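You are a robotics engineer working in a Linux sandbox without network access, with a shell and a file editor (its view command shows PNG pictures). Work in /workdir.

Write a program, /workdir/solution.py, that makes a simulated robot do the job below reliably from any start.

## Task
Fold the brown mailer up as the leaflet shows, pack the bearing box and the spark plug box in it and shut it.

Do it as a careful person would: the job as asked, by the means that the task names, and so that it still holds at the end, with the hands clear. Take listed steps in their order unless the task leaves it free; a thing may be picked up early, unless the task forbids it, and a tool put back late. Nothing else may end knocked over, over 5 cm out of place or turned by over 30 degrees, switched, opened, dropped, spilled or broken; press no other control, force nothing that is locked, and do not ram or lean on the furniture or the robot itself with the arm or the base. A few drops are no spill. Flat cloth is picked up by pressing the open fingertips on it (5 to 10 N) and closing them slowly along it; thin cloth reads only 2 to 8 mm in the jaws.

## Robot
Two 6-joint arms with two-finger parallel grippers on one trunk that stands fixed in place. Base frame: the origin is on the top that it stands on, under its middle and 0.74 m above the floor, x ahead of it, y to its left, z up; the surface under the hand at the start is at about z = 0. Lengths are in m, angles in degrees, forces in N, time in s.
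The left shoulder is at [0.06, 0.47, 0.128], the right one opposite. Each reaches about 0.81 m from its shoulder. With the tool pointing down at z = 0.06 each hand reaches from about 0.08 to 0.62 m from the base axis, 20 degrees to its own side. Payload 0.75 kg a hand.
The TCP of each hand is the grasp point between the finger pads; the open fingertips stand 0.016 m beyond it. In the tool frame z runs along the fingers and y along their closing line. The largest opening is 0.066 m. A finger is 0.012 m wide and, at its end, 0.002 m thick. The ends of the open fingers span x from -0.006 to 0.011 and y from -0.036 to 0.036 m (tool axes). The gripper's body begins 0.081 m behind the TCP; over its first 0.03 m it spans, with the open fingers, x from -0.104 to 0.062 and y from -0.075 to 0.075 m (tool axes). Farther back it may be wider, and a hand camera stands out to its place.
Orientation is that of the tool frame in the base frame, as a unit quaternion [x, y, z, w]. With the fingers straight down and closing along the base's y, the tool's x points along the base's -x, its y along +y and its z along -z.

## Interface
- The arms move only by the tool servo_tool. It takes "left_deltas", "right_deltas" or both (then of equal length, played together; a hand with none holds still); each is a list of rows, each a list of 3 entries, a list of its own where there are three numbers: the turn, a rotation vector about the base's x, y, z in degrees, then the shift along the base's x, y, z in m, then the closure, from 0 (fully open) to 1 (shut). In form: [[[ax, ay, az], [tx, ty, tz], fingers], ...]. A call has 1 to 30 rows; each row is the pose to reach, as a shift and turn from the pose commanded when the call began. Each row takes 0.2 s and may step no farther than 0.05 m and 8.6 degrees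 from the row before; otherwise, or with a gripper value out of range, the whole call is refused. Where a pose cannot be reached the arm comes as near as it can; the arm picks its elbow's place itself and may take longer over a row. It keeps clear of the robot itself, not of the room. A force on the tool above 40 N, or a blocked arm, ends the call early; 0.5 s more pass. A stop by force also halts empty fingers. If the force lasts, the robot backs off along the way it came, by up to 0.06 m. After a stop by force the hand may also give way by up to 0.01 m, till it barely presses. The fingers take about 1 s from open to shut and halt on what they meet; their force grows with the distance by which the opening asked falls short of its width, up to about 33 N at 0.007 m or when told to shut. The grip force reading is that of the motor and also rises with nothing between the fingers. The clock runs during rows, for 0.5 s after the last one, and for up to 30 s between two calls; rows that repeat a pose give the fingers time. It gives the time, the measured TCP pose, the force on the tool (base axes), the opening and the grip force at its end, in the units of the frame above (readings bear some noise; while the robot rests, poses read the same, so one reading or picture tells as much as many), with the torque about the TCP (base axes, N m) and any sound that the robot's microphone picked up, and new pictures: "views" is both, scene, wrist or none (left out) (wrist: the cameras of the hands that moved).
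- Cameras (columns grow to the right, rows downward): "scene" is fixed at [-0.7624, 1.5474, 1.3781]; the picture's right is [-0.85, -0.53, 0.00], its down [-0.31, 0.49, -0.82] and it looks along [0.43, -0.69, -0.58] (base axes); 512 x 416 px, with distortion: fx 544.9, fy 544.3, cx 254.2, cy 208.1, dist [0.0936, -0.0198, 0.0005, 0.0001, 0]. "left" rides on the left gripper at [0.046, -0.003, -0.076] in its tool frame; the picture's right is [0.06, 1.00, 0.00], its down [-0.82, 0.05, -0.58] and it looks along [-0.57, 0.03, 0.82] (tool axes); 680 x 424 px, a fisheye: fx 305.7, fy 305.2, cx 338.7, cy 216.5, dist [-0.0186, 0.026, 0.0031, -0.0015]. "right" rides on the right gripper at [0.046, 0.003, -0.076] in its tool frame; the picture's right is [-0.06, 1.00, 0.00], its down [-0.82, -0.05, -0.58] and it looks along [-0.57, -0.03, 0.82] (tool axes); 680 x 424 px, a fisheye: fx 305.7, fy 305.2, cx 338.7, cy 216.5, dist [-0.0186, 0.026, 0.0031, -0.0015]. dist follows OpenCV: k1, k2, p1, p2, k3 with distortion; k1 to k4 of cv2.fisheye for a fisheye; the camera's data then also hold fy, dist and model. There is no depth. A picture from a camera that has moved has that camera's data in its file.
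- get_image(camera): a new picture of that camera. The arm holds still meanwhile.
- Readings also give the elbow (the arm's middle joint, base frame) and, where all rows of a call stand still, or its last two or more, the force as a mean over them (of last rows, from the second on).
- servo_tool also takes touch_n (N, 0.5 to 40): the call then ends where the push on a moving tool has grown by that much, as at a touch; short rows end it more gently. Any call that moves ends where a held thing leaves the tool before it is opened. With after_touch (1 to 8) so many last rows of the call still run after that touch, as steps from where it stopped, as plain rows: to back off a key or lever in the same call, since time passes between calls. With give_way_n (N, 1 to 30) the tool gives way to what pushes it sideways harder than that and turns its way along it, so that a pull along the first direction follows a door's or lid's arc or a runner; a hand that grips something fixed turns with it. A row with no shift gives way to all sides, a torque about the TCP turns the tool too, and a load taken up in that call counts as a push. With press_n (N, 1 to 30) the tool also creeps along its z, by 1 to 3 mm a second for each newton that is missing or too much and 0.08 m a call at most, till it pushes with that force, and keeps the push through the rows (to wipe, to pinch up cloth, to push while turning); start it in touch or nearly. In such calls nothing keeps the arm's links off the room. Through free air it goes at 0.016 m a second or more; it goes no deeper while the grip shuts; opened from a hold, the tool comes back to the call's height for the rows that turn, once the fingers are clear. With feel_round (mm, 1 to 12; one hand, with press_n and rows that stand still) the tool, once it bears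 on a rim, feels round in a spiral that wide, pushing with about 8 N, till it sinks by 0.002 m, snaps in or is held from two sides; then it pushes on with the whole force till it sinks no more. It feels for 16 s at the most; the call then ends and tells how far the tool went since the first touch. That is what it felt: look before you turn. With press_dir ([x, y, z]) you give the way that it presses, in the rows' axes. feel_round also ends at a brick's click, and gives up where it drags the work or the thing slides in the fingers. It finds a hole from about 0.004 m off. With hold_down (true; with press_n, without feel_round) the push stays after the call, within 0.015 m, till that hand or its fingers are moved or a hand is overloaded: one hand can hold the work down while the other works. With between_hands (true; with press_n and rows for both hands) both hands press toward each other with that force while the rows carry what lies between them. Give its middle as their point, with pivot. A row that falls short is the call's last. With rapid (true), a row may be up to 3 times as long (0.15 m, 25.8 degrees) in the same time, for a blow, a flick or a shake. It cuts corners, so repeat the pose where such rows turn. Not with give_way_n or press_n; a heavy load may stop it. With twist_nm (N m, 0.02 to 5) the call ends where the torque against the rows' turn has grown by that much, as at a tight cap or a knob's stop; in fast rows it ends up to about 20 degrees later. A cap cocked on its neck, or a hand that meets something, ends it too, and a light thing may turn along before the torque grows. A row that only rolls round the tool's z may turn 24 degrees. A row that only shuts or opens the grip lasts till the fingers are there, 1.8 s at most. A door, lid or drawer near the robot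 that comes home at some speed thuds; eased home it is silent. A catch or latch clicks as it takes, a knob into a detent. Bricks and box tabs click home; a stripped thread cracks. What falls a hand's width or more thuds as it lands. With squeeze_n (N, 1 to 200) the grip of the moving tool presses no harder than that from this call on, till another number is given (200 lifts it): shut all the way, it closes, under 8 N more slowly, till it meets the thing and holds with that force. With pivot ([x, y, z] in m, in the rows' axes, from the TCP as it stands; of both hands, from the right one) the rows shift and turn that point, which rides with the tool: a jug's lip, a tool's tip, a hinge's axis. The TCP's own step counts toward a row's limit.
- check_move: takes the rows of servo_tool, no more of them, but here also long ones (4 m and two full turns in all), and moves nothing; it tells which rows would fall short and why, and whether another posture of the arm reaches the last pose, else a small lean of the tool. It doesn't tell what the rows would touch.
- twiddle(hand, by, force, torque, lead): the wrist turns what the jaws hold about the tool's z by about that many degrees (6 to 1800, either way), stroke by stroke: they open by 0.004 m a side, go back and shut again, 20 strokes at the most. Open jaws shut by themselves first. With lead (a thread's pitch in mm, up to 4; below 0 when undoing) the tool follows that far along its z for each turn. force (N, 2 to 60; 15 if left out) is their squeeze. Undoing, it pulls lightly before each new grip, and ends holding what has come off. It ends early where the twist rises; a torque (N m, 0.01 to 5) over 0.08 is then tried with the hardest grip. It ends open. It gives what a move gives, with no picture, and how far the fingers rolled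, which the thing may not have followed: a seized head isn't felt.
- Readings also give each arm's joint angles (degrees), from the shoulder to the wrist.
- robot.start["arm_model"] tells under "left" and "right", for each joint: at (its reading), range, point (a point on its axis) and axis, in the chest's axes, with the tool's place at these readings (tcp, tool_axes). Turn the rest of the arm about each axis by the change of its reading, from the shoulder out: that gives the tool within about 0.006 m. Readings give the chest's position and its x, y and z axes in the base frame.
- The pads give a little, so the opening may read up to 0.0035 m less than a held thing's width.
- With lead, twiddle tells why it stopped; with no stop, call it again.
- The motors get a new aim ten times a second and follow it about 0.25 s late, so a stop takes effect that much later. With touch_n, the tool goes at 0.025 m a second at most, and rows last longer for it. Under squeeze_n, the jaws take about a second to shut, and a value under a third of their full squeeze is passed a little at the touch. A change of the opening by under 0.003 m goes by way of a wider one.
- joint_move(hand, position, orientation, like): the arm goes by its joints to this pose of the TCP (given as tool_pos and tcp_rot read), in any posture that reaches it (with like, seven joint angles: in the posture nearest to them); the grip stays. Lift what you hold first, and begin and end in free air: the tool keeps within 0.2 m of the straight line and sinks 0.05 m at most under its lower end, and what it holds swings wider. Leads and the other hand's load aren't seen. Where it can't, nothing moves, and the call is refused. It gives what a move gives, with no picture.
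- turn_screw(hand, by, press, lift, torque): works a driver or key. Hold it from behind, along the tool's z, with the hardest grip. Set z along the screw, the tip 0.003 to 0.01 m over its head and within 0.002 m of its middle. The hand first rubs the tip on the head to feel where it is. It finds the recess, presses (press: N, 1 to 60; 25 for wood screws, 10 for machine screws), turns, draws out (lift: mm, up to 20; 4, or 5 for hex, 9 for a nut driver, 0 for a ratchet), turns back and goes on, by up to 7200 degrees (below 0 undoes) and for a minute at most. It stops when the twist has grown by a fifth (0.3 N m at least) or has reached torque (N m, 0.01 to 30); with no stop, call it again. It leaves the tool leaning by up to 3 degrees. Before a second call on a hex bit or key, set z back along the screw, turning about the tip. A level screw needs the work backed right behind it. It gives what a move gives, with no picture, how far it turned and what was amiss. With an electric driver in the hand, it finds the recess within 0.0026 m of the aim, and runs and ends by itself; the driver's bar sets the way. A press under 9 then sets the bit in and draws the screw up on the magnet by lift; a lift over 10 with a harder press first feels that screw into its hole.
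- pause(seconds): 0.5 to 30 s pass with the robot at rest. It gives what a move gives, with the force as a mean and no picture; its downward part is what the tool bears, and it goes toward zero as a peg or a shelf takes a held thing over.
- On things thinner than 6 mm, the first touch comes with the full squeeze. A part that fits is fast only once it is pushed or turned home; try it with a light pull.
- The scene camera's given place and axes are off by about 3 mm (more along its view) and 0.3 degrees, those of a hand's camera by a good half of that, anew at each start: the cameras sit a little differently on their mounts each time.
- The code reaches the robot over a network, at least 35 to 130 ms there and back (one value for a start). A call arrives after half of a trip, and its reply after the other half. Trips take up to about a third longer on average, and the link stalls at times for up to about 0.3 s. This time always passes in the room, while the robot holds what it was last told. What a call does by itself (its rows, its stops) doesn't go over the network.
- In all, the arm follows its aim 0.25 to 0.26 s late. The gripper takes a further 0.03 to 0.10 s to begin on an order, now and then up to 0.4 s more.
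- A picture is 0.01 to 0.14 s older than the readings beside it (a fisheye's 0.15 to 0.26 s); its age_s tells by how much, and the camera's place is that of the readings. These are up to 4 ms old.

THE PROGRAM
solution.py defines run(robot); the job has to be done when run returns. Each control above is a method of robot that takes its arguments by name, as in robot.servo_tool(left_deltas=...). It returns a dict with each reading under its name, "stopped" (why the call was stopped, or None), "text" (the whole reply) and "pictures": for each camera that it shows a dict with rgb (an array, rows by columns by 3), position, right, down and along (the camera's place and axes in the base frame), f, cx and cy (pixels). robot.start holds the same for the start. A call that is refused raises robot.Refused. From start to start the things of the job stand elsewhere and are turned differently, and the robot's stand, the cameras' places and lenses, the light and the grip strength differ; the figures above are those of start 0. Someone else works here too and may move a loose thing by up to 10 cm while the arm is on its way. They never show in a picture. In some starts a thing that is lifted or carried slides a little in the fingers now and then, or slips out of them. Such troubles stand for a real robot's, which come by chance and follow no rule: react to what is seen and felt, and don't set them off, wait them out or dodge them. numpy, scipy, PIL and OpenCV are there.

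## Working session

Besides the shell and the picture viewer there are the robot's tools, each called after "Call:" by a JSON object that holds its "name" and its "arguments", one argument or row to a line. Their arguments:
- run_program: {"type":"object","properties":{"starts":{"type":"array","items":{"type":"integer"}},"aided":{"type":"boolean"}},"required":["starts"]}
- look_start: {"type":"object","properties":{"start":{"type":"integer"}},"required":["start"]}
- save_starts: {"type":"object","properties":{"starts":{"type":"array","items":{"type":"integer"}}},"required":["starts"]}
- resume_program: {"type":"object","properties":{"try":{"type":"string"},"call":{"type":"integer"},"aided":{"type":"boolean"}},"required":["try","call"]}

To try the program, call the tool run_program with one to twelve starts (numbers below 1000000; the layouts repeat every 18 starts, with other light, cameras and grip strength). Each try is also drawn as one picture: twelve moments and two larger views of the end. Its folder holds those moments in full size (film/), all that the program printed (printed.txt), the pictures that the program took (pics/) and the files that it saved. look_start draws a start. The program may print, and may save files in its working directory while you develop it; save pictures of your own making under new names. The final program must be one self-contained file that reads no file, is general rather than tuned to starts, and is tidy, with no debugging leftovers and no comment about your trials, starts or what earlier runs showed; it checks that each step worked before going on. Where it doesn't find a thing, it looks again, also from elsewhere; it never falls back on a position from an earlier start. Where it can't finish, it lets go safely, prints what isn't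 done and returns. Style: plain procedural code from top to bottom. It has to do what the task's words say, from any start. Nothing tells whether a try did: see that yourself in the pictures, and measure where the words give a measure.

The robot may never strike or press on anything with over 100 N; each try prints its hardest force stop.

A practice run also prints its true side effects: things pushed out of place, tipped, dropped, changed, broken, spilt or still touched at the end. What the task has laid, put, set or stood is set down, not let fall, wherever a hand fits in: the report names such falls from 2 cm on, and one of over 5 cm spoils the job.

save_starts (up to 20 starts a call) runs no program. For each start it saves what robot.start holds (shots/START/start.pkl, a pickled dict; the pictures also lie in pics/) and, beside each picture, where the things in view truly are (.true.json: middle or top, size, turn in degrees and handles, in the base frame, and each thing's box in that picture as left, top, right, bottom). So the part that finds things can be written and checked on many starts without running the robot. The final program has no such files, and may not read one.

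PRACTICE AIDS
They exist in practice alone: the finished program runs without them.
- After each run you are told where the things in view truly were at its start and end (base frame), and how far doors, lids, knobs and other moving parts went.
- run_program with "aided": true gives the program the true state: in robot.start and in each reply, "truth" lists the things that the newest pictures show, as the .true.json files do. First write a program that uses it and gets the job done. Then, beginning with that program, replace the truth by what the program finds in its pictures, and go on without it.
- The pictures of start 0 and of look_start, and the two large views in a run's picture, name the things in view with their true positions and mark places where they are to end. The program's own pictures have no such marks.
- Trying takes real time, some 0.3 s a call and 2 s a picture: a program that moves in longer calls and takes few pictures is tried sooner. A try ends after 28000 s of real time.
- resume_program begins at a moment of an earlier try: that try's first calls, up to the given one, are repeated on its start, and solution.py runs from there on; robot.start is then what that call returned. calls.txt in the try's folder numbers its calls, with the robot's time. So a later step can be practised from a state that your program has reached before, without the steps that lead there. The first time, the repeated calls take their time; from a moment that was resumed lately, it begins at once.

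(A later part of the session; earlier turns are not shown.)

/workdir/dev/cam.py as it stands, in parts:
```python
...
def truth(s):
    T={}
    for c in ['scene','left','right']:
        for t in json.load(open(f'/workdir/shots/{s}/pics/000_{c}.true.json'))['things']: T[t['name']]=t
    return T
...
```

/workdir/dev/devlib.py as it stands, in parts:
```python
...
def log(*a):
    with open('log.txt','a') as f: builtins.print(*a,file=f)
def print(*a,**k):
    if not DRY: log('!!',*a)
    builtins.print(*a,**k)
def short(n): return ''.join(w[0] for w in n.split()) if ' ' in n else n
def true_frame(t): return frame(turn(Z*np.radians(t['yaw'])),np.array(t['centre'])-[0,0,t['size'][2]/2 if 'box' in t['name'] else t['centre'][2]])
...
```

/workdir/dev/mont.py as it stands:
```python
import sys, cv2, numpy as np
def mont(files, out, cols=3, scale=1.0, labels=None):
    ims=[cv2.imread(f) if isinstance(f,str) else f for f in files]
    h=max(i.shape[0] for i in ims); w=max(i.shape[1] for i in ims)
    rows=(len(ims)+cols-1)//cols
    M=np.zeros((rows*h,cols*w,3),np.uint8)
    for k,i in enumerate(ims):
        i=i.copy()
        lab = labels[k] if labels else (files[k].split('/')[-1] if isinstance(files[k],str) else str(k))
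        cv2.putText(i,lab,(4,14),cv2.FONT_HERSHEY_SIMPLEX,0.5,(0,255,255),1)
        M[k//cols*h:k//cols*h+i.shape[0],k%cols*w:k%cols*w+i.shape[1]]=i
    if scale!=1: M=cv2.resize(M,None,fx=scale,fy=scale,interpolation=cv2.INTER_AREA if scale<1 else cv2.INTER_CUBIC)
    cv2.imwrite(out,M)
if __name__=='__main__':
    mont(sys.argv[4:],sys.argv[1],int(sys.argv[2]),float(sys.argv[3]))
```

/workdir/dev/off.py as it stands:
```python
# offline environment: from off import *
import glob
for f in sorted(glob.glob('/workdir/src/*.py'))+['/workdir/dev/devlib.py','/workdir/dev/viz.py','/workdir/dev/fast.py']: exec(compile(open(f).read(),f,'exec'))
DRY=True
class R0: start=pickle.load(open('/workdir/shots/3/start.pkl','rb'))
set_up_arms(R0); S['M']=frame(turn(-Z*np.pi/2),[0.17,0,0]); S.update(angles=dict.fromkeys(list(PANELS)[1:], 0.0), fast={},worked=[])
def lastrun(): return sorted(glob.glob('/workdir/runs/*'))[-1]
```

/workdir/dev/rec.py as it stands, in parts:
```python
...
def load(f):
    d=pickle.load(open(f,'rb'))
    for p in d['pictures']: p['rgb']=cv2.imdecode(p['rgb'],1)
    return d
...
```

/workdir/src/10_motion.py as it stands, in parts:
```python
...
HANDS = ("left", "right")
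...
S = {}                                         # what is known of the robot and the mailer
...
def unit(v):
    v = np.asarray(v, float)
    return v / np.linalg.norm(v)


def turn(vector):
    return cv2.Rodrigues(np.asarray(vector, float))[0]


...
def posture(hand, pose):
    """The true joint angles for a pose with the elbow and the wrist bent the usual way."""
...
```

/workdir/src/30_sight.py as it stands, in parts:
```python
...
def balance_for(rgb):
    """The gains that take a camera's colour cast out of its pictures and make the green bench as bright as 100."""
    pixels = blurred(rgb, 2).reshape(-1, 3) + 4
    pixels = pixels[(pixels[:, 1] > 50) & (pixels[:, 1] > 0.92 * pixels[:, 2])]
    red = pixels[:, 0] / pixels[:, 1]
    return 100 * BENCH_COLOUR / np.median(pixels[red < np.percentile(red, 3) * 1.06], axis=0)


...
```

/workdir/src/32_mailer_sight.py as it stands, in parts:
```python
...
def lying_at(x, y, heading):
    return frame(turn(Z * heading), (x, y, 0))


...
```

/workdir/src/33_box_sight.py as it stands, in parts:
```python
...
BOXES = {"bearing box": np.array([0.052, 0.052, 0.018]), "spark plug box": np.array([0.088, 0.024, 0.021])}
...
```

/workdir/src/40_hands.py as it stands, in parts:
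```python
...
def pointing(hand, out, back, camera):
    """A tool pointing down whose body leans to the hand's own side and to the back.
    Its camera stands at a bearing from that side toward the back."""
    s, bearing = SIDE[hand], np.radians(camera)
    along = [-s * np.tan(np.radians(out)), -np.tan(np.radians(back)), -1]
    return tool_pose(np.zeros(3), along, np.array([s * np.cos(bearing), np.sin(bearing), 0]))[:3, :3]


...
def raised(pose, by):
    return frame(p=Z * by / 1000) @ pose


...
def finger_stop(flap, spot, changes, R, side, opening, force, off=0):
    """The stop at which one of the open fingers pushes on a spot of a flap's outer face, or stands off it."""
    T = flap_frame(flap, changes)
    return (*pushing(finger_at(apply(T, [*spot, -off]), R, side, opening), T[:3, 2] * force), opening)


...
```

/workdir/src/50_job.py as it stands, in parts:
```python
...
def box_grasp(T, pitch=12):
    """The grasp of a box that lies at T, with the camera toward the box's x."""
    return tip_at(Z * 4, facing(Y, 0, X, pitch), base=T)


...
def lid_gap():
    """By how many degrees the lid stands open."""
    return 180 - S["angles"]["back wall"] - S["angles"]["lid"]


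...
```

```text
The mailer is folded, packed and shut.

start 31: the program ran to its end; ended at 1443 s after 621 calls; force stops 0; side effects: none; picture: runs/075_start31/film.png
truly, at the start (base frame, m): brown mailer middle [0.187, 0.027, 0.002], turned 99.0 degrees; bearing box middle [-0.002, 0.311, 0.009], turned -130.0 degrees; brown mailer inside top [0.183, 0.026, 0.003], turned 99.0 degrees; spark plug box middle [0.234, -0.288, 0.011], turned 40.0 degrees; brown mailer right front ear middle [0.254, 0.154, 0.002], turned to -0.0 degrees (shut 90.0, open 0.0); brown mailer left front ear middle [0.291, -0.073, 0.002], turned to -0.0 degrees (shut 90.0, open 0.0); brown mailer left outer wall middle [0.208, -0.097, 0.002], turned to -0.0 degrees (shut 90.0, open 0.0); brown mailer left wall top middle [0.213, -0.131, 0.002], turned to 0.0 degrees (shut 90.0, open 0.0); brown mailer left inner wall middle [0.219, -0.165, 0.002], turned to 0.0 degrees (shut 90.0, open 0.0); brown mailer front wall middle [0.274, 0.041, 0.002], turned to 0.0 degrees (shut 90.0, open 0.0); brown mailer right wall top middle [0.161, 0.184, 0.002], turned to 0.0 degrees (shut 90.0, open 0.0); brown mailer left back ear middle [0.12, -0.101, 0.002], turned to 0.0 degrees (shut 90.0, open 0.0); brown mailer right inner wall middle [0.156, 0.218, 0.002], turned to 0.0 degrees (shut 90.0, open 0.0); brown mailer right outer wall middle [0.167, 0.15, 0.002], turned to -0.0 degrees (shut 90.0, open 0.0); brown mailer back wall middle [0.1, 0.012, 0.002], turned to -0.0 degrees (shut 90.0, open 0.0); brown mailer left lid wing middle [0.032, -0.105, 0.002], turned to 0.0 degrees (shut 90.0, open 0.0)
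truly, at the end (base frame, m): brown mailer middle [0.253, 0.003, 0.002], turned -91.0 degrees; bearing box middle [0.254, 0.025, 0.012], turned 179.0 degrees; brown mailer inside top [0.257, 0.003, 0.003], turned -91.0 degrees; spark plug box middle [0.249, -0.033, 0.014], turned 179.0 degrees; brown mailer right lid wing middle [0.292, -0.078, 0.12], turned to 94.2 degrees (shut 90.0, open 0.0); brown mailer left lid wing middle [0.294, 0.084, 0.12], turned to 91.1 degrees (shut 90.0, open 0.0); brown mailer right wall top middle [0.252, -0.087, 0.065], turned to 81.6 degrees (shut 90.0, open 0.0); brown mailer left wall top middle [0.254, 0.093, 0.065], turned to 81.3 degrees (shut 90.0, open 0.0); brown mailer tuck flap middle [0.298, 0.002, 0.193], turned to 49.5 degrees (shut 90.0, open 0.0); brown mailer right outer wall middle [0.252, -0.091, 0.033], turned to 89.6 degrees (shut 90.0, open 0.0); brown mailer right inner wall middle [0.252, -0.083, 0.035], turned to 97.7 degrees (shut 90.0, open 0.0); brown mailer left outer wall middle [0.254, 0.096, 0.033], turned to 89.6 degrees (shut 90.0, open 0.0); brown mailer left inner wall middle [0.254, 0.089, 0.035], turned to 98.0 degrees (shut 90.0, open 0.0); brown mailer right back ear middle [0.286, -0.088, 0.034], turned to 89.5 degrees (shut 90.0, open 0.0); brown mailer lid middle [0.316, 0.002, 0.119], turned to 2.5 degrees (shut 90.0, open 0.0); brown mailer left back ear middle [0.288, 0.093, 0.034], turned to 89.5 degrees (shut 90.0, open 0.0)
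truly, parts that move: brown mailer right front ear turns from 90 (shut) to 0 (open) degrees: -0 at the start, -26.7 to 151.4 on the way, 89.5 at the end; brown mailer left front ear turns from 90 (shut) to 0 (open) degrees: -0 at the start, -26.7 to 154.2 on the way, 89.5 at the end; brown mailer left outer wall turns from 90 (shut) to 0 (open) degrees: -0 at the start, -0.1 to 90.5 on the way, 89.6 at the end; brown mailer left wall top turns from 90 (shut) to 0 (open) degrees: 0 at the start, -0.5 to 98.3 on the way, 81.3 at the end; brown mailer left inner wall turns from 90 (shut) to 0 (open) degrees: 0 at the start, 0 to 109.3 on the way, 98 at the end; brown mailer front wall turns from 90 (shut) to 0 (open) degrees: 0 at the start, 0 to 146 on the way, 90.8 at the end; brown mailer right wall top turns from 90 (shut) to 0 (open) degrees: 0 at the start, -0.5 to 98.3 on the way, 81.6 at the end; brown mailer left back ear turns from 90 (shut) to 0 (open) degrees: 0 at the start, -22.9 to 148.6 on the way, 89.5 at the end
shut the lid: the left hand cannot reach [ 0.332 -0.017  0.26 ]
shut the lid: the left hand cannot reach [ 0.332 -0.017  0.26 ]
shut the lid: the left hand cannot reach [ 0.332 -0.017  0.26 ]
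shut the lid: the left hand cannot reach [ 0.332 -0.017  0.26 ]
Not done, with all that follows it: shut the lid

start 32: the program ran to its end; ended at 1534 s after 657 calls; force stops 1, the hardest at 40 N; side effects: none; picture: runs/075_start32/film.png
truly, at the start (base frame, m): brown mailer middle [0.189, 0.072, 0.002], turned 112.0 degrees; bearing box middle [0.281, 0.27, 0.009], turned 163.0 degrees; brown mailer inside top [0.186, 0.07, 0.003], turned 112.0 degrees; spark plug box middle [0.013, -0.234, 0.011], turned 80.0 degrees; brown mailer left wall top middle [0.249, -0.077, 0.002], turned to 0.0 degrees (shut 90.0, open 0.0); brown mailer left outer wall middle [0.236, -0.044, 0.002], turned to -0.0 degrees (shut 90.0, open 0.0); brown mailer left front ear middle [0.312, -0.003, 0.002], turned to -0.0 degrees (shut 90.0, open 0.0); brown mailer left inner wall middle [0.261, -0.109, 0.002], turned to 0.0 degrees (shut 90.0, open 0.0); brown mailer left back ear middle [0.151, -0.067, 0.002], turned to 0.0 degrees (shut 90.0, open 0.0); brown mailer front wall middle [0.271, 0.104, 0.002], turned to 0.0 degrees (shut 90.0, open 0.0); brown mailer right front ear middle [0.227, 0.211, 0.002], turned to -0.0 degrees (shut 90.0, open 0.0); brown mailer back wall middle [0.107, 0.039, 0.002], turned to -0.0 degrees (shut 90.0, open 0.0); brown mailer left lid wing middle [0.066, -0.091, 0.002], turned to 0.0 degrees (shut 90.0, open 0.0); brown mailer right outer wall middle [0.143, 0.188, 0.002], turned to -0.0 degrees (shut 90.0, open 0.0); brown mailer right wall top middle [0.13, 0.22, 0.002], turned to 0.0 degrees (shut 90.0, open 0.0); brown mailer right inner wall middle [0.117, 0.252, 0.002], turned to 0.0 degrees (shut 90.0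, open 0.0)
truly, at the end (base frame, m): brown mailer left wall top middle [0.25, 0.097, 0.065], turned to 80.4 degrees (shut 90.0, open 0.0); brown mailer right wall top middle [0.25, -0.084, 0.065], turned to 82.3 degrees (shut 90.0, open 0.0); brown mailer left outer wall middle [0.25, 0.1, 0.033], turned to 89.6 degrees (shut 90.0, open 0.0); brown mailer left lid wing middle [0.252, 0.087, 0.039], turned to 93.7 degrees (shut 90.0, open 0.0); brown mailer left inner wall middle [0.25, 0.093, 0.035], turned to 98.8 degrees (shut 90.0, open 0.0); brown mailer right outer wall middle [0.25, -0.087, 0.033], turned to 89.6 degrees (shut 90.0, open 0.0); brown mailer right lid wing middle [0.252, -0.074, 0.039], turned to 92.4 degrees (shut 90.0, open 0.0); brown mailer right inner wall middle [0.25, -0.08, 0.034], turned to 97.0 degrees (shut 90.0, open 0.0); brown mailer lid middle [0.252, 0.007, 0.062], turned to 92.7 degrees (shut 90.0, open 0.0); brown mailer front wall middle [0.193, 0.007, 0.033], turned to 89.1 degrees (shut 90.0, open 0.0); brown mailer tuck flap middle [0.197, 0.007, 0.032], turned to 86.7 degrees (shut 90.0, open 0.0); brown mailer back wall middle [0.307, 0.007, 0.033], turned to 89.6 degrees (shut 90.0, open 0.0)
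truly, parts that move: brown mailer left wall top turns from 90 (shut) to 0 (open) degrees: 0 at the start, -0.5 to 97.8 on the way, 80.4 at the end; brown mailer left outer wall turns from 90 (shut) to 0 (open) degrees: -0 at the start, -0.2 to 90.5 on the way, 89.6 at the end; brown mailer left front ear turns from 90 (shut) to 0 (open) degrees: -0 at the start, -27.9 to 153 on the way, 89.5 at the end; brown mailer left inner wall turns from 90 (shut) to 0 (open) degrees: 0 at the start, 0 to 110.1 on the way, 98.8 at the end; brown mailer left back ear turns from 90 (shut) to 0 (open) degrees: 0 at the start, -23.8 to 149.9 on the way, 89.5 at the end; brown mailer front wall turns from 90 (shut) to 0 (open) degrees: 0 at the start, 0 to 147 on the way, 89.1 at the end; brown mailer right front ear turns from 90 (shut) to 0 (open) degrees: -0 at the start, -27.9 to 152.5 on the way, 89.5 at the end; brown mailer back wall turns from 90 (shut) to 0 (open) degrees: -0 at the start, -0 to 146.4 on the way, 89.6 at the end
turn the blank round: stopped in row 4 (right hand): the force on the tool passed its limit at 40 N (the readings are from after the stop); the commanded pose is now the measured one
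The mailer is folded, packed and shut.
```

```bash
cd /workdir; cat runs/075_start20/log.txt; for s in 22 23 24 25 26 28 29 31 32; do echo "== $s $(tail -1 runs/075_start$s/log.txt)"; grep -E "^>" runs/075_start$s/log.txt | awk '{print $(NF-2)}' | uniq -c | awk '{printf "%s%s ", $2, ($1>1?"x"$1:"")}'; echo; grep -E "BAD|RECOVER|NOT FOUND|^!!" runs/075_start$s/log.txt | cut -c1-150 | uniq | head -8; done
```

```text
Traceback (most recent call last):
  File "solution.py", line 1743, in run
    try: globals().get('experiment',_run)(robot)
  File "solution.py", line 1647, in run
    do_job()
  File "solution.py", line 1620, in do_job
    calibrate()
  File "solution.py", line 859, in calibrate
    fit_offsets([picture for picture in pictures if place_camera(picture)])
  File "solution.py", line 680, in fit_offsets
    return misses(values).reshape(len(pictures),-1)*2
ValueError: cannot reshape array of size 0 into shape (0,newaxis)

END 12 real 29 cpu 3
== 22 END 639 real 1649 cpu 33
put_aside place start_back_wall raise_front_wall raise_back_wall fold_earx4 lock_side raise_side lock_side raise_side packx2 bend_wing flatten_wing bend_wing flatten_wing bend_tuck shut_lidx4 
!! shut the lid: the left hand cannot reach [ 0.329 -0.018  0.26 ]
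!! shut the lid: the left hand cannot reach [ 0.329 -0.019  0.26 ]
!! shut the lid: the left hand cannot reach [ 0.329 -0.018  0.26 ]
!! Not done, with all that follows it: shut the lid
== 23 END 668 real 1698 cpu 34
put_asidex2 placex2 start_back_wall raise_front_wall raise_back_wall fold_earx4 lock_side raise_side lock_side raise_side packx2 bend_wing flatten_wing bend_wing flatten_wing bend_tuck shut_lid 
!! turn the blank round: stopped in row 14 (left hand): the force on the tool passed its limit at 40 N (the readings are from after the stop); the com
  BAD carry_out n=74 t=163 (199,-29,46) e(51,26,52.4) [14% 38/85] 
  RECOVER n=74 t=163 (145,-49,-6) e(0,1,-0.3) [2% 304/308] 
    look_at_box spb 497 NOT FOUND [0.13, 0.71, 0.13, 0.71]
    find_boxes spb 500 NOT FOUND []
    find_boxes spb 504 NOT FOUND [0.74, 0.74, 0.61, 0.61]
    find_boxes spb 507 NOT FOUND [0.68, 0.68]
    find_boxes spb 510 NOT FOUND []
== 24 END 477 real 1260 cpu 25
put_aside place start_back_wall raise_front_wall raise_back_wall fold_earx4 lock_side raise_side lock_side raise_side packx4 
!! pack the bearing box: left hand out of reach, approached as far as the arm can: row 6 (row 6: the arm would meet the robot's body; short by 0.008 m
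!! pack the bearing box: left hand out of reach, approached as far as the arm can: row 6 (row 6: the arm would meet the robot's body; short by 0.01 m 
!! pack the bearing box: left hand out of reach, approached as far as the arm can: row 6 (row 6: the arm would meet the robot's body; short by 0.007 m
!! Not done, with all that follows it: pack the bearing box
== 25 END 506 real 1291 cpu 27
place start_back_wall raise_front_wall raise_back_wall fold_earx4 lock_side raise_side lock_side raise_side packx6 
!! pack the bearing box: stopped in row 8 (left hand): the held thing left the tool; the commanded pose is now the measured one
!! pack the spark plug box: right hand out of reach, approached as far as the arm can: row 5 (row 5: the arm would meet the robot's body; short by 0.0
!! Not done, with all that follows it: pack the spark plug box
== 26 END 627 real 1637 cpu 31
put_asidex2 place start_back_wall raise_front_wall raise_back_wall fold_earx4 lock_side raise_side lock_side raise_side packx2 bend_wing flatten_wing bend_wing flatten_wing bend_tuck shut_lid 
!! The mailer is folded, packed and shut.
== 28 END 613 real 1601 cpu 31
put_aside place start_back_wall raise_front_wall raise_back_wall fold_earx4 lock_side raise_side lock_side raise_side packx2 bend_wing flatten_wing bend_wing flatten_wing bend_tuck shut_lid 
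!! The mailer is folded, packed and shut.
== 29 END 679 real 1695 cpu 33
put_asidex2 place start_back_wall raise_front_wall raise_back_wall fold_earx4 lock_side raise_side lock_side raise_side packx4 bend_wing flatten_wing bend_wing flatten_wing bend_tuck shut_lid 
!! pack the bearing box: the bearing box is not between the fingers
    look_at_box spb 501 NOT FOUND [0.77, 0.77]
    find_boxes spb 504 NOT FOUND [0.34, 0.34]
!! The mailer is folded, packed and shut.
== 31 END 621 real 1606 cpu 34
put_aside place start_back_wall raise_front_wall raise_back_wall fold_earx4 lock_side raise_side lock_side raise_side packx2 bend_wing flatten_wing bend_wing flatten_wing bend_tuck shut_lidx4 
    look_at_box spb 448 NOT FOUND [0.72, 0.72]
    find_boxes spb 451 NOT FOUND [0.45, 0.45, 0.35, 0.35]
!! shut the lid: the left hand cannot reach [ 0.332 -0.017  0.26 ]
!! Not done, with all that follows it: shut the lid
== 32 END 657 real 1682 cpu 33
put_asidex2 placex2 start_back_wall raise_front_wall raise_back_wall fold_earx4 lock_side raise_side lock_side raise_side packx2 bend_wing flatten_wing bend_wing flatten_wing bend_tuck shut_lid 
!! turn the blank round: stopped in row 4 (right hand): the force on the tool passed its limit at 40 N (the readings are from after the stop); the com
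    look_at_box spb 504 NOT FOUND [0.77, 0.77]
    find_boxes spb 507 NOT FOUND [0.46, 0.71, 0.42, 0.42]
!! The mailer is folded, packed and shut.
```

```bash
cd /workdir; ls runs/075_start20/ runs/075_start20/pics | head -50; python3 dev/mont.py /tmp/a.png 4 0.5 runs/075_start20/pics/*left.png runs/075_start20/pics/*right.png
```

```text
runs/075_start20/:
all.pkl
calls.txt
film
film.png
log.txt
pics
printed.txt
solution.py

runs/075_start20/pics:
000_left.json
000_left.png
000_right.json
000_right.png
000_scene.json
000_scene.png
002_left.json
002_left.png
003_right.json
003_right.png
006_left.json
006_left.png
007_right.json
007_right.png
009_left.json
009_left.png
010_right.json
010_right.png
013_left.json
013_left.png
014_right.json
014_right.png
```

View /tmp/a.png

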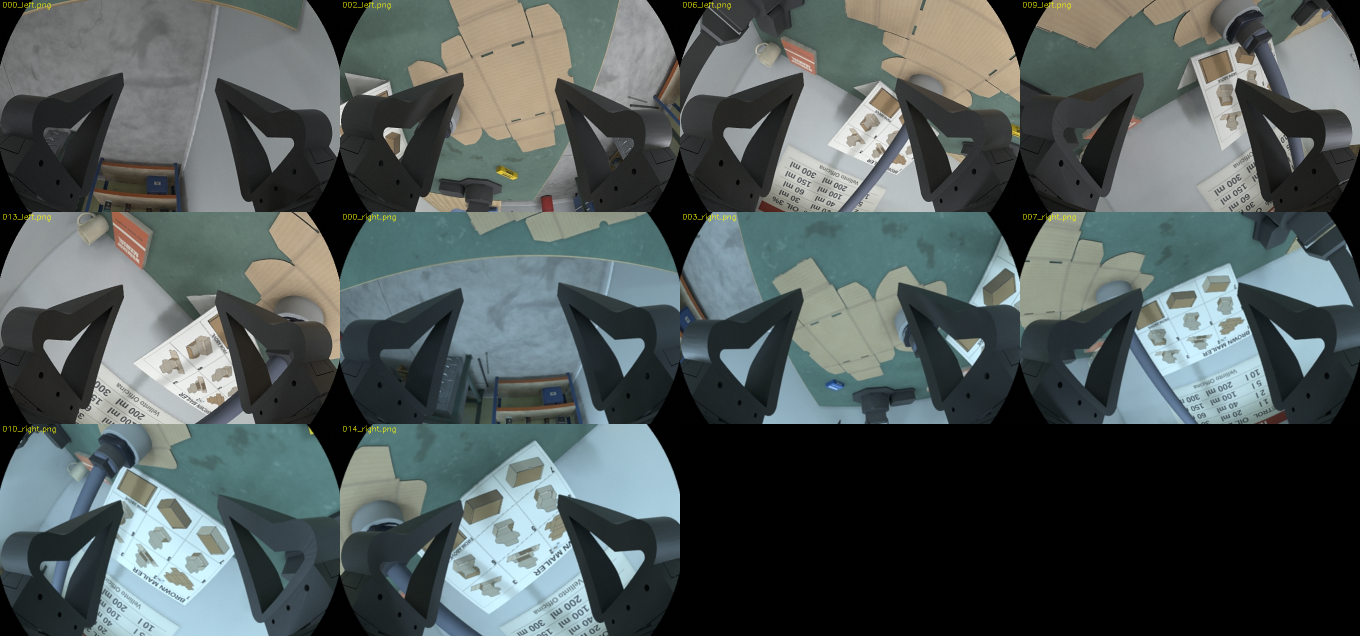

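```bash
cd /workdir/dev; cat > t44.py <<'E'
from off import *
for r in sorted(glob.glob('/workdir/runs/07[245]_*')):
    out=[]
    for h in HANDS:
        fs=sorted(glob.glob(f'{r}/pics/*_{h}.png'))[:5]
        out.append(' | '.join('%.2f %.2f %.2f'%tuple(balance_for(cv2.imread(f)[...,::-1])) for f in fs[:3]))
    print(r[-11:],'  ||  '.join(out))
E
OMP_NUM_THREADS=1 python3 t44.py
```

```text
/072_start0 1.07 1.01 1.02 | 1.13 1.07 1.08 | 1.09 1.04 1.04  ||  1.10 1.01 1.01 | 0.99 0.91 0.91 | 0.91 0.84 0.84
072_start12 0.97 0.92 0.91 | 0.92 0.88 0.87 | 0.94 0.90 0.89  ||  0.96 0.91 0.93 | 0.92 0.88 0.89 | 0.81 0.78 0.79
072_start14 1.12 1.03 1.02 | 1.01 0.94 0.94 | 0.91 0.85 0.84  ||  1.16 1.11 1.15 | 1.16 1.12 1.15 | 1.14 1.10 1.14
072_start15 1.01 0.95 0.97 | 0.95 0.89 0.91 | 0.95 0.90 0.91  ||  0.81 0.79 0.81 | 0.93 0.90 0.93 | 0.86 0.84 0.87
072_start16 0.90 0.85 0.90 | 0.91 0.87 0.91 | 0.89 0.85 0.89  ||  1.02 0.95 0.99 | 0.95 0.89 0.93 | 0.85 0.80 0.83
072_start17 1.05 1.04 1.14 | 1.04 1.04 1.13 | 0.96 0.96 1.05  ||  1.22 1.17 1.27 | 0.92 0.89 0.96 | 1.01 0.97 1.05
/072_start3 1.10 1.04 1.05 | 1.01 0.96 0.97 | 1.02 0.97 0.98  ||  1.09 1.04 1.06 | 0.92 0.88 0.89 | 0.92 0.88 0.90
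/072_start4 1.03 1.01 1.01 | 1.06 1.04 1.04 | 1.01 0.99 1.00  ||  0.85 0.82 0.79 | 0.94 0.91 0.88 | 0.91 0.88 0.86
/072_start7 1.09 1.01 1.01 | 1.04 0.96 0.96 | 1.03 0.96 0.96  ||  0.90 0.86 0.89 | 0.93 0.90 0.93 | 0.91 0.88 0.91
/072_start8 1.00 0.90 0.85 | 0.99 0.89 0.84 | 1.02 0.91 0.86  ||  1.08 0.97 0.91 | 1.22 1.10 1.05 | 1.21 1.09 1.03
/074_start0 1.07 1.01 1.02 | 1.13 1.07 1.08 | 1.09 1.04 1.04  ||  1.10 1.01 1.01 | 0.99 0.92 0.91 | 0.91 0.84 0.84
074_start12 0.97 0.92 0.91 | 0.92 0.88 0.87 | 0.94 0.90 0.89  ||  0.96 0.91 0.93 | 0.92 0.88 0.89 | 0.81 0.78 0.79
074_start17 1.05 1.04 1.14 | 1.04 1.04 1.13 | 0.96 0.96 1.05  ||  1.22 1.17 1.27 | 0.92 0.89 0.96 | 1.01 0.97 1.05
/074_start3 1.10 1.04 1.05 | 1.01 0.96 0.97 | 1.02 0.97 0.98  ||  1.09 1.04 1.06 | 0.92 0.88 0.89 | 0.92 0.88 0.90
075_start20 0.69 0.79 0.75 | 0.86 0.83 0.85 | 0.94 0.90 0.92  ||  1.03 0.85 0.80 | 1.00 0.83 0.78 | 1.06 0.88 0.83
075_start22 0.96 0.89 0.90 | 0.91 0.85 0.86 | 0.93 0.86 0.88  ||  1.00 0.94 0.95 | 1.12 1.06 1.07 | 1.15 1.09 1.10
075_start23 1.00 0.90 0.87 | 0.93 0.85 0.81 | 0.93 0.85 0.82  ||  0.97 0.89 0.86 | 0.99 0.92 0.89 | 1.10 1.02 0.98
075_start24 0.97 0.98 1.07 | 1.05 1.07 1.17 | 0.98 0.99 1.08  ||  1.02 1.00 1.06 | 1.12 1.10 1.17 | 0.96 0.94 1.00
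075_start25 1.06 1.01 1.03 | 1.08 1.04 1.06 | 0.99 0.95 0.97  ||  1.05 0.99 1.02 | 1.06 1.00 1.04 | 1.07 1.01 1.05
075_start26 1.00 0.98 1.04 | 1.07 1.05 1.12 | 0.98 0.97 1.02  ||  0.91 0.86 0.89 | 0.92 0.88 0.91 | 0.99 0.94 0.98
075_start28 1.00 1.00 1.03 | 0.92 0.92 0.94 | 0.92 0.92 0.95  ||  0.84 0.78 0.77 | 0.89 0.82 0.81 | 0.87 0.81 0.79
075_start29 0.93 0.87 0.85 | 0.82 0.77 0.76 | 0.82 0.77 0.76  ||  0.93 0.90 0.89 | 0.94 0.92 0.91 | 0.85 0.84 0.83
075_start31 0.86 0.84 0.87 | 0.98 0.95 0.99 | 0.85 0.83 0.86  ||  0.97 0.94 0.97 | 0.91 0.87 0.90 | 0.92 0.90 0.93
075_start32 1.15 1.10 1.16 | 1.00 0.96 1.01 | 1.09 1.04 1.09  ||  1.12 1.07 1.13 | 1.11 1.06 1.12 | 1.08 1.04 1.09
```

```bash
cd /workdir/dev; cat k.py; sed -n '/pack the bearing/,$p' ../runs/075_start24/log.txt | head -8 | cut -c1-160;  sed -n '/pack the bearing/,$p' ../runs/075_start25/log.txt | head -20| cut -c1-160; python3 - <<'E'
import pickle,numpy as np
for s in (24,25):
    A,_=pickle.load(open(f'/workdir/runs/075_start{s}/all.pkl','rb'))
    n=0
    for c,k,names,g,M,r in A:
        if any('out of reach' in key for key in r):
            h='left' if s==24 else 'right'
            print(s,c,[x for x in names if x.split(':')[0] in('pick_up','carry','above','travel')],r[h+'_tool_pos'],r[h+'_joint angles'],r[h+'_elbow']); n+=1
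            if n>1: break
E
```

```text
# k.py run first last : calls with tips and forces
from off import *
run=sorted(glob.glob(f'/workdir/runs/{sys.argv[1]}*'))[-1]; A,arms=pickle.load(open(run+'/all.pkl','rb'))
np.set_printoptions(precision=0)
for n,k,names,goals,M,r in A:
    if int(sys.argv[2])<=n<=int(sys.argv[3]) and k!='get_image':
        who=[x for x in names if x.split(':')[0] not in('play','move','travel','wait','g')][:2]; o=[]
        for h in (sys.argv[4:] or HANDS):
            q=np.radians(r[h+'_joint angles'])[JOINTS]; T=forward(arms[h],q+arms[h]['offset'])[0]
            o.append(f"{h[0]} {1000*apply(inverse(M)@T,[0.00275,0,TIP])} F{M[:3,:3].T@r[h+'_contact_force']} op{r[h+'_opening']*1000:.0f}/{r[h+'_finger_force']:.0f}"+(f' q{np.degrees(q)}' if os.environ.get('Q') else ''))
        print(n,f"t{r['time']:.0f}",*who,*o,(r['stopped'] or '')[:50],r.get('heard') or '')
> pack the bearing box pack ck 423
    look_at_box bb 425 (94,333,154) e(6,0,0) [0.95, 0.95]
!! pack the bearing box: left hand out of reach, approached as far as the arm can: row 6 (row 6: the arm would meet the robot's body; short by 0.008 m and 0.0 d
  carry_out n=435 t=1030 (251,2,-90) e(-0,4,-0.4) [1% 338/350] 
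> pack the bearing box pack ck 435
    look_at_box bb 437 (94,333,154) e(6,0,-0) [0.96, 0.96]
!! pack the bearing box: left hand out of reach, approached as far as the arm can: row 6 (row 6: the arm would meet the robot's body; short by 0.008 m and 0.0 d
  carry_out n=447 t=1051 (251,2,-90) e(-0,4,-0.4) [1% 327/335] 
> pack the bearing box pack ck 414
    look_at_box bb 416 (302,342,137) e(6,-5,0) [0.96, 0.96]
    420  stopped in row 8 (left hand): the held thing left the tool; the commanded pose is now the measured one
!! pack the bearing box: stopped in row 8 (left hand): the held thing left the tool; the commanded pose is now the measured one
  carry_out n=429 t=1001 (258,6,-90) e(4,3,-0.6) [1% 349/359] 
> pack the bearing box pack ck 429
    look_at_box bb 431 (302,339,137) e(5,-5,-0) [0.96, 0.96]
    look_at_box bb 433 (302,339,138) e(5,-5,1) [0.96, 0.96]
    look_at_box bb 447 (260,28,0) e(4,-5,-1) [0.98, 0.98]
  pack n=450 t=1044 (258,6,-90) e(4,3,-0.7) [1% 346/359] 
> pack the spark plug box pack ck 450
    look_at_box spb 452 (167,-372,120) e(-0,-5,-1) [0.98, 0.98]
    look_at_box spb 454 (167,-372,120) e(-0,-5,-1) [0.97, 0.97]
!! pack the spark plug box: right hand out of reach, approached as far as the arm can: row 5 (row 5: the arm would meet the robot's body; short by 0.016 m and 1
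  carry_out n=464 t=1065 (258,6,-90) e(4,3,-0.6) [1% 337/346] 
> pack the spark plug box pack ck 464
    look_at_box spb 466 (167,-372,121) e(-0,-5,-0) [0.97, 0.97]
!! pack the spark plug box: right hand out of reach, approached as far as the arm can: row 5 (row 5: the arm would meet the robot's body; short by 0.016 m and 1
  carry_out n=476 t=1084 (258,6,-90) e(4,3,-0.7) [1% 349/359] 
> pack the spark plug box pack ck 476
24 426 ['pick_up:1430', 'carry:1443'] [0.0857, 0.3262, 0.0568] [86.7, -21.3, 0.0, 147.7, -5.5, 66.1, -25.9] [0.0568, 0.5231, 0.4288]
24 438 ['pick_up:1430', 'carry:1443'] [0.086, 0.3257, 0.0548] [86.4, -21.2, 0.0, 148.0, -5.4, 65.4, -26.7] [0.057, 0.5229, 0.4291]
25 455 ['pick_up:1430', 'carry:1443'] [0.1534, -0.3442, 0.0677] [59.9, -26.1, 0.0, 147.9, -5.7, 64.4, -51.5] [0.0209, -0.538, 0.4241]
25 467 ['pick_up:1430', 'carry:1443'] [0.1519, -0.3453, 0.0694] [60.5, -26.7, 0.0, 147.9, -5.9, 65.0, -50.9] [0.0201, -0.5412, 0.4232]
```

Call:
{"name": "save_starts", "arguments": {
  "starts": [20,22,23,24,25,26,28,29,31,32]
}}

```text
shots/20: start.pkl, pics/000_scene.true.json, pics/000_right.true.json, pics/000_left.true.json
shots/22: start.pkl, pics/000_scene.true.json, pics/000_right.true.json, pics/000_left.true.json
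shots/23: start.pkl, pics/000_scene.true.json, pics/000_right.true.json, pics/000_left.true.json
shots/24: start.pkl, pics/000_scene.true.json, pics/000_right.true.json, pics/000_left.true.json
shots/25: start.pkl, pics/000_scene.true.json, pics/000_right.true.json, pics/000_left.true.json
shots/26: start.pkl, pics/000_scene.true.json, pics/000_right.true.json, pics/000_left.true.json
shots/28: start.pkl, pics/000_scene.true.json, pics/000_right.true.json, pics/000_left.true.json
shots/29: start.pkl, pics/000_scene.true.json, pics/000_right.true.json, pics/000_left.true.json
shots/31: start.pkl, pics/000_scene.true.json, pics/000_right.true.json, pics/000_left.true.json
shots/32: start.pkl, pics/000_scene.true.json, pics/000_right.true.json, pics/000_left.true.json
```

```bash
cd /workdir/dev; cat > t45.py <<'E'
from off import *
import cam
print(R0.start['arm_model']['left']['range']); print(S['left']['points'])
for s in range(18):
    TR=cam.truth(s); o=[]
    for n in BOXES:
        T=true_frame(TR[n]); h=HANDS[int(T[1,3]<0)]; d=(T[:3,3]-S[h]['points'][0])[:2]
        o.append(f"{short(n)} ({T[0,3]:.3f},{T[1,3]:.3f}) r={np.linalg.norm(d):.3f} rel={np.degrees(np.arccos(abs(unit(d)@T[:2,0]))):.0f}")
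    print(s,*o)
h='left'
for r in (0.12,0.14,0.16,0.18,0.2):
    o=[]
    for rel in (0,30,60,90):
      for pitch in (12,24,36):
        T=lying_at(0.06+r*np.cos(-0.9),0.47+r*np.sin(-0.9),np.pi-0.9+np.radians(rel)); q,bad=posture(h,box_grasp(T,pitch)); o.append(f'{np.degrees(q[2]):.0f}/{np.degrees(q[1]):.0f}'+'!'*int(bad>0.002))
      o.append('|')
    print(r,*o)
E
OMP_NUM_THREADS=1 python3 t45.py
```

```text
[[-175.0, 175.0], [-104.0, 70.0], [0.0, 0.0], [2.0, 178.0], [-175.0, 175.0], [-105.0, 126.0], [-175.0, 175.0]]
[[0.06  0.47  0.08 ]
 [0.06  0.47  0.128]
 [0.162 0.376 0.4  ]
 [0.309 0.24  0.405]
 [0.383 0.172 0.407]
 [0.382 0.173 0.302]]
0 bb (0.244,-0.221) r=0.310 rel=47 spb (0.025,0.250) r=0.223 rel=48
1 bb (0.259,-0.439) r=0.201 rel=21 spb (0.105,0.268) r=0.207 rel=6
2 bb (0.228,0.320) r=0.225 rel=4 spb (0.179,-0.283) r=0.222 rel=79
3 bb (0.237,-0.275) r=0.263 rel=49 spb (0.206,0.303) r=0.222 rel=8
4 bb (0.279,0.446) r=0.220 rel=61 spb (0.076,-0.227) r=0.244 rel=24Traceback (most recent call last):
  File "/workdir/dev/t45.py", line 7, in <module>
    T=true_frame(TR[n]); h=HANDS[int(T[1,3]<0)]; d=(T[:3,3]-S[h]['points'][0])[:2]
                 ~~^^^
KeyError: 'bearing box'
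```

```bash
cd /workdir/dev; sed -i 's/    for n in BOXES:/    for n in BOXES.keys()\&TR.keys():/' t45.py; OMP_NUM_THREADS=1 python3 t45.py | tail -19
```

```text
4 spb (0.076,-0.227) r=0.244 rel=24 bb (0.279,0.446) r=0.220 rel=61
5 spb (0.313,-0.268) r=0.324 rel=62
6 spb (0.180,-0.264) r=0.238 rel=41 bb (0.088,0.333) r=0.140 rel=52
7 spb (0.167,-0.367) r=0.149 rel=77 bb (0.296,0.347) r=0.266 rel=15
8 spb (0.136,-0.276) r=0.208 rel=67 bb (0.186,0.308) r=0.205 rel=63
9 spb (0.259,0.358) r=0.228 rel=42 bb (0.195,-0.375) r=0.165 rel=67
10 spb (0.027,-0.297) r=0.176 rel=65 bb (-0.002,0.295) r=0.186 rel=22
11 spb (0.094,-0.316) r=0.158 rel=47 bb (0.089,0.263) r=0.209 rel=27
12 spb (0.281,0.385) r=0.237 rel=37 bb (0.219,-0.258) r=0.265 rel=53
13 spb (0.234,-0.288) r=0.252 rel=6 bb (-0.002,0.311) r=0.171 rel=19
14 spb (0.013,-0.234) r=0.241 rel=21 bb (0.281,0.270) r=0.298 rel=25
15 spb (0.094,-0.311) r=0.163 rel=15 bb (0.118,0.352) r=0.131 rel=64
16 spb (0.095,-0.255) r=0.218 rel=6 bb (0.246,0.348) r=0.222 rel=18
17 spb (0.116,0.295) r=0.184 rel=71 bb (0.041,-0.313) r=0.158 rel=20
0.12 155/-19 148/-8 142/3 | 156/-20 149/-9 143/2 | 158/-23 153/-13 148/-2 | 161/-28 159/-20 156/-8 |
0.14 151/-15 144/-4 137/6 | 152/-16 146/-6 139/5 | 155/-19 150/-9 145/1 | 158/-24 156/-16 153/-6 |
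0.16 148/-11 140/-1 133/9 | 149/-12 142/-2 135/7 | 151/-15 146/-6 141/3 | 155/-19 153/-13 150/-3 |
0.18 144/-7 136/2 129/11 | 145/-8 138/1 131/10 | 148/-11 143/-3 138/6 | 152/-15 150/-9 147/-1 |
0.2 140/-4 132/5 125/14 | 141/-5 134/4 127/13 | 144/-7 139/0 134/8 | 148/-11 146/-6 144/1 |
```

```bash
cd /workdir/dev; python3 - <<'E'
import pickle,numpy as np,glob
for f in sorted(glob.glob('/workdir/runs/07[1245]_*/all.pkl')):
    A,_=pickle.load(open(f,'rb'))
    b=[(r[h+'_joint angles'][3],c,h[0],r[h+'_joint angles'],[x for x in names if x.split(':')[0] not in('play','move','travel','g')][0]) for c,k,names,g,M,r in A for h in ('left','right') if h+'_joint angles' in r]
    if max(b)[0]>145: print(f.split('/')[3],*max(b)[1:])
E
```

```text
071_start1 47 l [77.4, -11.7, 0.0, 149.0, 4.5, 33.3, -116.1] go:1083
071_start10 26 r [89.0, -12.2, 0.0, 148.9, 14.3, 49.9, 47.4] pick_up:1410
071_start11 34 r [64.8, -13.9, 0.0, 149.7, 9.3, 56.9, 27.6] pick_up:1407
071_start13 66 l [75.8, -11.2, 0.0, 148.7, 5.4, 33.3, -118.9] go:1083
071_start2 48 l [76.6, -13.2, 0.0, 150.2, 5.9, 31.2, -118.9] go:1083
071_start3 47 l [78.2, -11.6, 0.0, 148.1, 4.2, 33.2, -118.5] go:1083
071_start5 54 r [71.7, -12.6, 0.0, 149.7, 6.4, 31.4, -123.7] go:1083
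072_start12 48 l [76.5, -11.6, 0.0, 148.3, 4.7, 34.5, -117.6] go:1084
072_start14 51 l [74.0, -12.3, 0.0, 149.8, 5.3, 30.1, -125.4] go:1084
072_start15 62 l [76.2, -11.6, 0.0, 148.7, 5.0, 34.1, -117.7] go:1084
072_start16 38 l [110.6, -13.0, 0.0, 149.8, -10.2, 33.2, -73.9] go:1084
072_start17 45 l [77.0, -11.6, 0.0, 148.9, 3.3, 34.1, -117.0] go:1084
072_start3 47 l [78.4, -11.6, 0.0, 148.2, 3.8, 32.9, -117.9] go:1084
072_start4 69 l [76.2, -11.5, 0.0, 148.4, 6.9, 32.8, -115.2] go:1084
072_start7 52 l [76.5, -11.8, 0.0, 148.8, 3.0, 33.9, -112.9] go:1084
072_start8 80 l [78.6, -10.7, 0.0, 147.9, 0.6, 33.0, -117.9] go:1084
074_start0 214 l [65.0, -18.0, 0.0, 163.0, 148.8, 17.8, 83.1] fold_ear:1236
074_start12 224 l [66.7, -19.0, 0.0, 163.1, 150.6, 21.8, 81.7] fold_ear:1236
074_start17 221 l [67.4, -19.3, 0.0, 163.4, 149.1, 21.0, 82.6] fold_ear:1236
074_start3 212 l [66.5, -18.2, 0.0, 162.3, 147.5, 19.9, 82.2] fold_ear:1236
075_start22 233 l [65.4, -17.8, 0.0, 162.5, 150.8, 19.8, 85.3] fold_ear:1241
075_start23 259 l [64.5, -18.6, 0.0, 163.1, 153.7, 20.7, 79.6] fold_ear:1241
075_start24 227 l [66.2, -18.7, 0.0, 163.0, 151.0, 20.1, 82.0] fold_ear:1241
075_start25 215 l [66.8, -18.0, 0.0, 162.8, 150.2, 21.2, 85.7] fold_ear:1241
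075_start26 242 l [72.9, -17.3, 0.0, 162.3, 163.8, 19.4, 69.0] fold_ear:1241
075_start28 228 l [67.9, -17.6, 0.0, 162.9, 153.5, 18.4, 79.1] fold_ear:1241
075_start29 240 l [69.5, -19.6, 0.0, 163.5, 160.4, 18.7, 76.0] fold_ear:1241
075_start31 220 l [64.9, -18.1, 0.0, 163.2, 147.7, 20.4, 83.2] fold_ear:1241
075_start32 267 l [69.7, -18.5, 0.0, 163.6, 154.6, 15.9, 76.6] fold_ear:1241
```

```bash
cd /workdir/dev; cat > t46.py <<'E'
from off import *
for run,ck in (('075_start22',None),('075_start31',None),('075_start23',None)):
    line=[l for l in open(f'/workdir/runs/{run}/log.txt') if l.startswith('> shut')][0]; d=pickle.load(open(f'/workdir/runs/{run}/ck_{line.split()[-1]}.pkl','rb')); d.pop('TRUTH'); S.update(d)
    level, gap, tuck = 180 - S["angles"]["back wall"], lid_gap(), S["angles"]["tuck flap"]
    print(run,S['M'][:2,3],level,gap,tuck,np.degrees(S['left']['offset']))
    for lim in (-25,-15):
      def leaning(front): return turn(X * np.radians(max(front, lim))) @ pointing("left", 25, 0, 0)
      def on_tuck(gap, tuck, force=3.3, depth=38, slant=45, off=2):
        return finger_stop("tuck flap", (20, 229.2 + depth), {"lid": level - gap, "tuck flap": tuck}, leaning(slant - gap), -Y, 0.056, force, off)
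      b=on_tuck(gap, tuck, 0, 44, 55, 18)[0]
      for up in (0,20,40):
        q,bad=posture('left',raised(b,up)); print(lim,up,np.degrees(q).round(),round(bad*1000,1),raised(b,up)[:3,3])
E
OMP_NUM_THREADS=1 python3 t46.py; grep -h -A1 "^> shut" ../runs/075_start{23,26,28,29,32}/log.txt | grep shut_li | grep -v "^>"; for s in 23 26 28 29 32; do tail -7 ../runs/075_start$s/log.txt | head -5 | cut -c1-120; done
```

```text
075_start22 [ 0.252 -0.002] 93.70812761638294 91.08137906175203 48.19147311596277 [ 0.642 -0.389  0.532 -1.641 -1.05  -1.856]
-25 0 [ 49.  40.  38.  35.  96. -29.] 0.0 [ 0.329 -0.018  0.22 ]
-25 20 [ 49.  43.  29.  35. 101. -26.] 0.0 [ 0.329 -0.018  0.24 ]
-25 40 [ 49.  46.  18.  36. 106. -21.] 3.1 [ 0.329 -0.018  0.26 ]
-15 0 [ 52.  34.  45.  26.  89. -32.] 0.0 [ 0.328 -0.018  0.226]
-15 20 [ 52.  36.  38.  26.  94. -30.] 0.0 [ 0.328 -0.018  0.246]
-15 40 [ 52.  39.  27.  27. 100. -27.] 0.0 [ 0.328 -0.018  0.266]
075_start31 [0.255 0.   ] 93.93883113697362 91.43427030990598 49.43795598988731 [ 0.779 -0.134 -0.255 -0.354 -1.453  1.777]
-25 0 [ 49.  41.  35.  35.  98. -30.] 0.0 [ 0.332 -0.017  0.22 ]
-25 20 [ 49.  45.  25.  36. 103. -26.] 0.0 [ 0.332 -0.017  0.24 ]
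-25 40 [ 49.  42.  26.  35. 104. -25.] 5.5 [ 0.332 -0.017  0.26 ]
-15 0 [ 52.  35.  43.  27.  90. -33.] 0.0 [ 0.331 -0.017  0.226]
-15 20 [ 52.  37.  36.  27.  95. -31.] 0.0 [ 0.331 -0.017  0.246]
-15 40 [ 52.  41.  24.  27. 102. -27.] 0.0 [ 0.331 -0.017  0.266]
075_start23 [0.26  0.008] 94.42536240291803 91.51993810160332 49.53661206939117 [ 1.941  0.453 -0.302 -3.835 -1.816  3.432]
-25 0 [ 48.  38.  41.  35.  95. -31.] 0.0 [ 0.338 -0.007  0.22 ]
-25 20 [ 48.  40.  33.  35. 100. -27.] 0.0 [ 0.338 -0.007  0.24 ]
-25 40 [ 48.  46.  19.  36. 107. -22.] 0.0 [ 0.338 -0.007  0.26 ]
-15 0 [ 51.  33.  47.  27.  88. -34.] 0.0 [ 0.337 -0.007  0.226]
-15 20 [ 51.  34.  41.  27.  93. -31.] 0.0 [ 0.337 -0.007  0.246]
-15 40 [ 51.  37.  32.  27.  98. -28.] 0.0 [ 0.337 -0.007  0.266]
      .shut_li l643 [2 50 95 93 91 86] tip 21 71 195 F -3 -4 -6 op 56/0 M 0 0 2 t0
      .shut_li l602 [3 49 92 93 91 85] tip 21 73 195 F -1 -1 -5 op 56/0 M 2 -7 2 t0
      .shut_li l588 [3 50 93 93 91 86] tip 21 70 193 F 19 17 7 op 56/0 M 0 4 2 t0
      .shut_li l654 [2 49 94 94 91 84] tip 21 78 194 F 20 17 8 op 56/0 M 2 -6 2 t0
      .shut_li l632 [2 48 94 92 91 86] tip 21 72 195 F 1 0 -4 op 56/0 M 2 0 2 t0
      .shut_li l655 [48 121 95 93 91 91] tip 18 -10 95 F 6 3 4 op 56/2 M 0 0 2 t0
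      .shut_li l657 [61 121 95 93 91 91] tip 19 -16 80 F -3 -1 2 op 56/2 M 0 0 2 t0
      .shut_li l659 [92 88 95 93 89 91] tip 17 -35 65 F -8 -4 12 op 62/1 M 0 0 2 t0
      .shut_li l662 [91 88 95 93 89 91] tip 20 -36 67 F 0 0 -1 op 62/0 M 0 0 2 t0
  shut_lid n=668 t=1546 (260,8,-89) e(0,-0,-0.4) [2% 316/318] bw=91? lid=111/91 tf=91?
      .shut_li l614 [48 123 92 93 91 91] tip 18 -8 96 F -3 0 1 op 56/3 M 2 -7 2 t0
      .shut_li l616 [61 123 92 93 91 91] tip 18 -14 80 F 5 2 3 op 56/2 M 2 -7 2 t0
      .shut_li l618 [92 87 92 93 89 90] tip 17 -35 67 F 1 0 21 op 64/0 M 2 -7 2 t0
      .shut_li l621 [92 87 92 93 89 90] tip 20 -34 70 F -2 -1 -1 op 62/0 M 2 -7 2 t0
  shut_lid n=627 t=1441 (257,11,-88) e(-1,6,0.6) [2% 324/326] bw=90? lid=114/92 tf=91?
      .shut_li l600 [48 121 93 93 91 91] tip 17 -9 96 F 7 5 6 op 56/3 M -1 4 2 t0
      .shut_li l602 [60 121 93 93 91 91] tip 18 -16 81 F -8 0 2 op 56/1 M -1 4 2 t0
      .shut_li l604 [92 87 93 93 89 90] tip 15 -37 66 F -12 -4 14 op 62/0 M -1 4 2 t0
      .shut_li l607 [92 87 93 93 89 90] tip 20 -35 70 F 4 2 0 op 62/0 M 0 4 2 t0
  shut_lid n=613 t=1391 (251,6,-90) e(1,-4,-0.1) [2% 322/326] bw=90? lid=109/92 tf=91? rwt=82/85 riw=98/94
      .shut_li l666 [52 118 94 94 91 89] tip 18 -10 96 F 4 1 0 op 56/2 M 2 -6 2 t0
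      .shut_li l668 [64 118 94 94 91 89] tip 18 -17 81 F -6 -3 0 op 56/1 M 2 -6 2 t0
      .shut_li l670 [92 88 94 94 89 90] tip 16 -35 65 F -1 -1 15 op 64/0 M 2 -6 2 t0
      .shut_li l673 [92 88 94 94 89 90] tip 19 -34 69 F 6 4 1 op 64/0 M 2 -6 2 t0
  shut_lid n=679 t=1527 (255,12,-89) e(-2,5,0.6) [2% 315/319] bw=90? lid=108? tf=91?
      .shut_li l644 [46 124 94 92 91 91] tip 17 -8 96 F 9 3 5 op 56/2 M 2 0 2 t0
      .shut_li l646 [59 123 94 92 91 91] tip 18 -15 82 F 5 2 6 op 56/2 M 2 0 2 t0
      .shut_li l648 [93 86 94 92 89 90] tip 15 -34 67 F -3 0 14 op 62/0 M 2 0 2 t0
      .shut_li l651 [93 87 94 92 89 90] tip 19 -35 70 F 6 4 4 op 62/0 M 2 0 2 t0
  shut_lid n=657 t=1534 (250,9,-89) e(-2,0,0.9) [2% 321/326] lid=115? tf=91?
```

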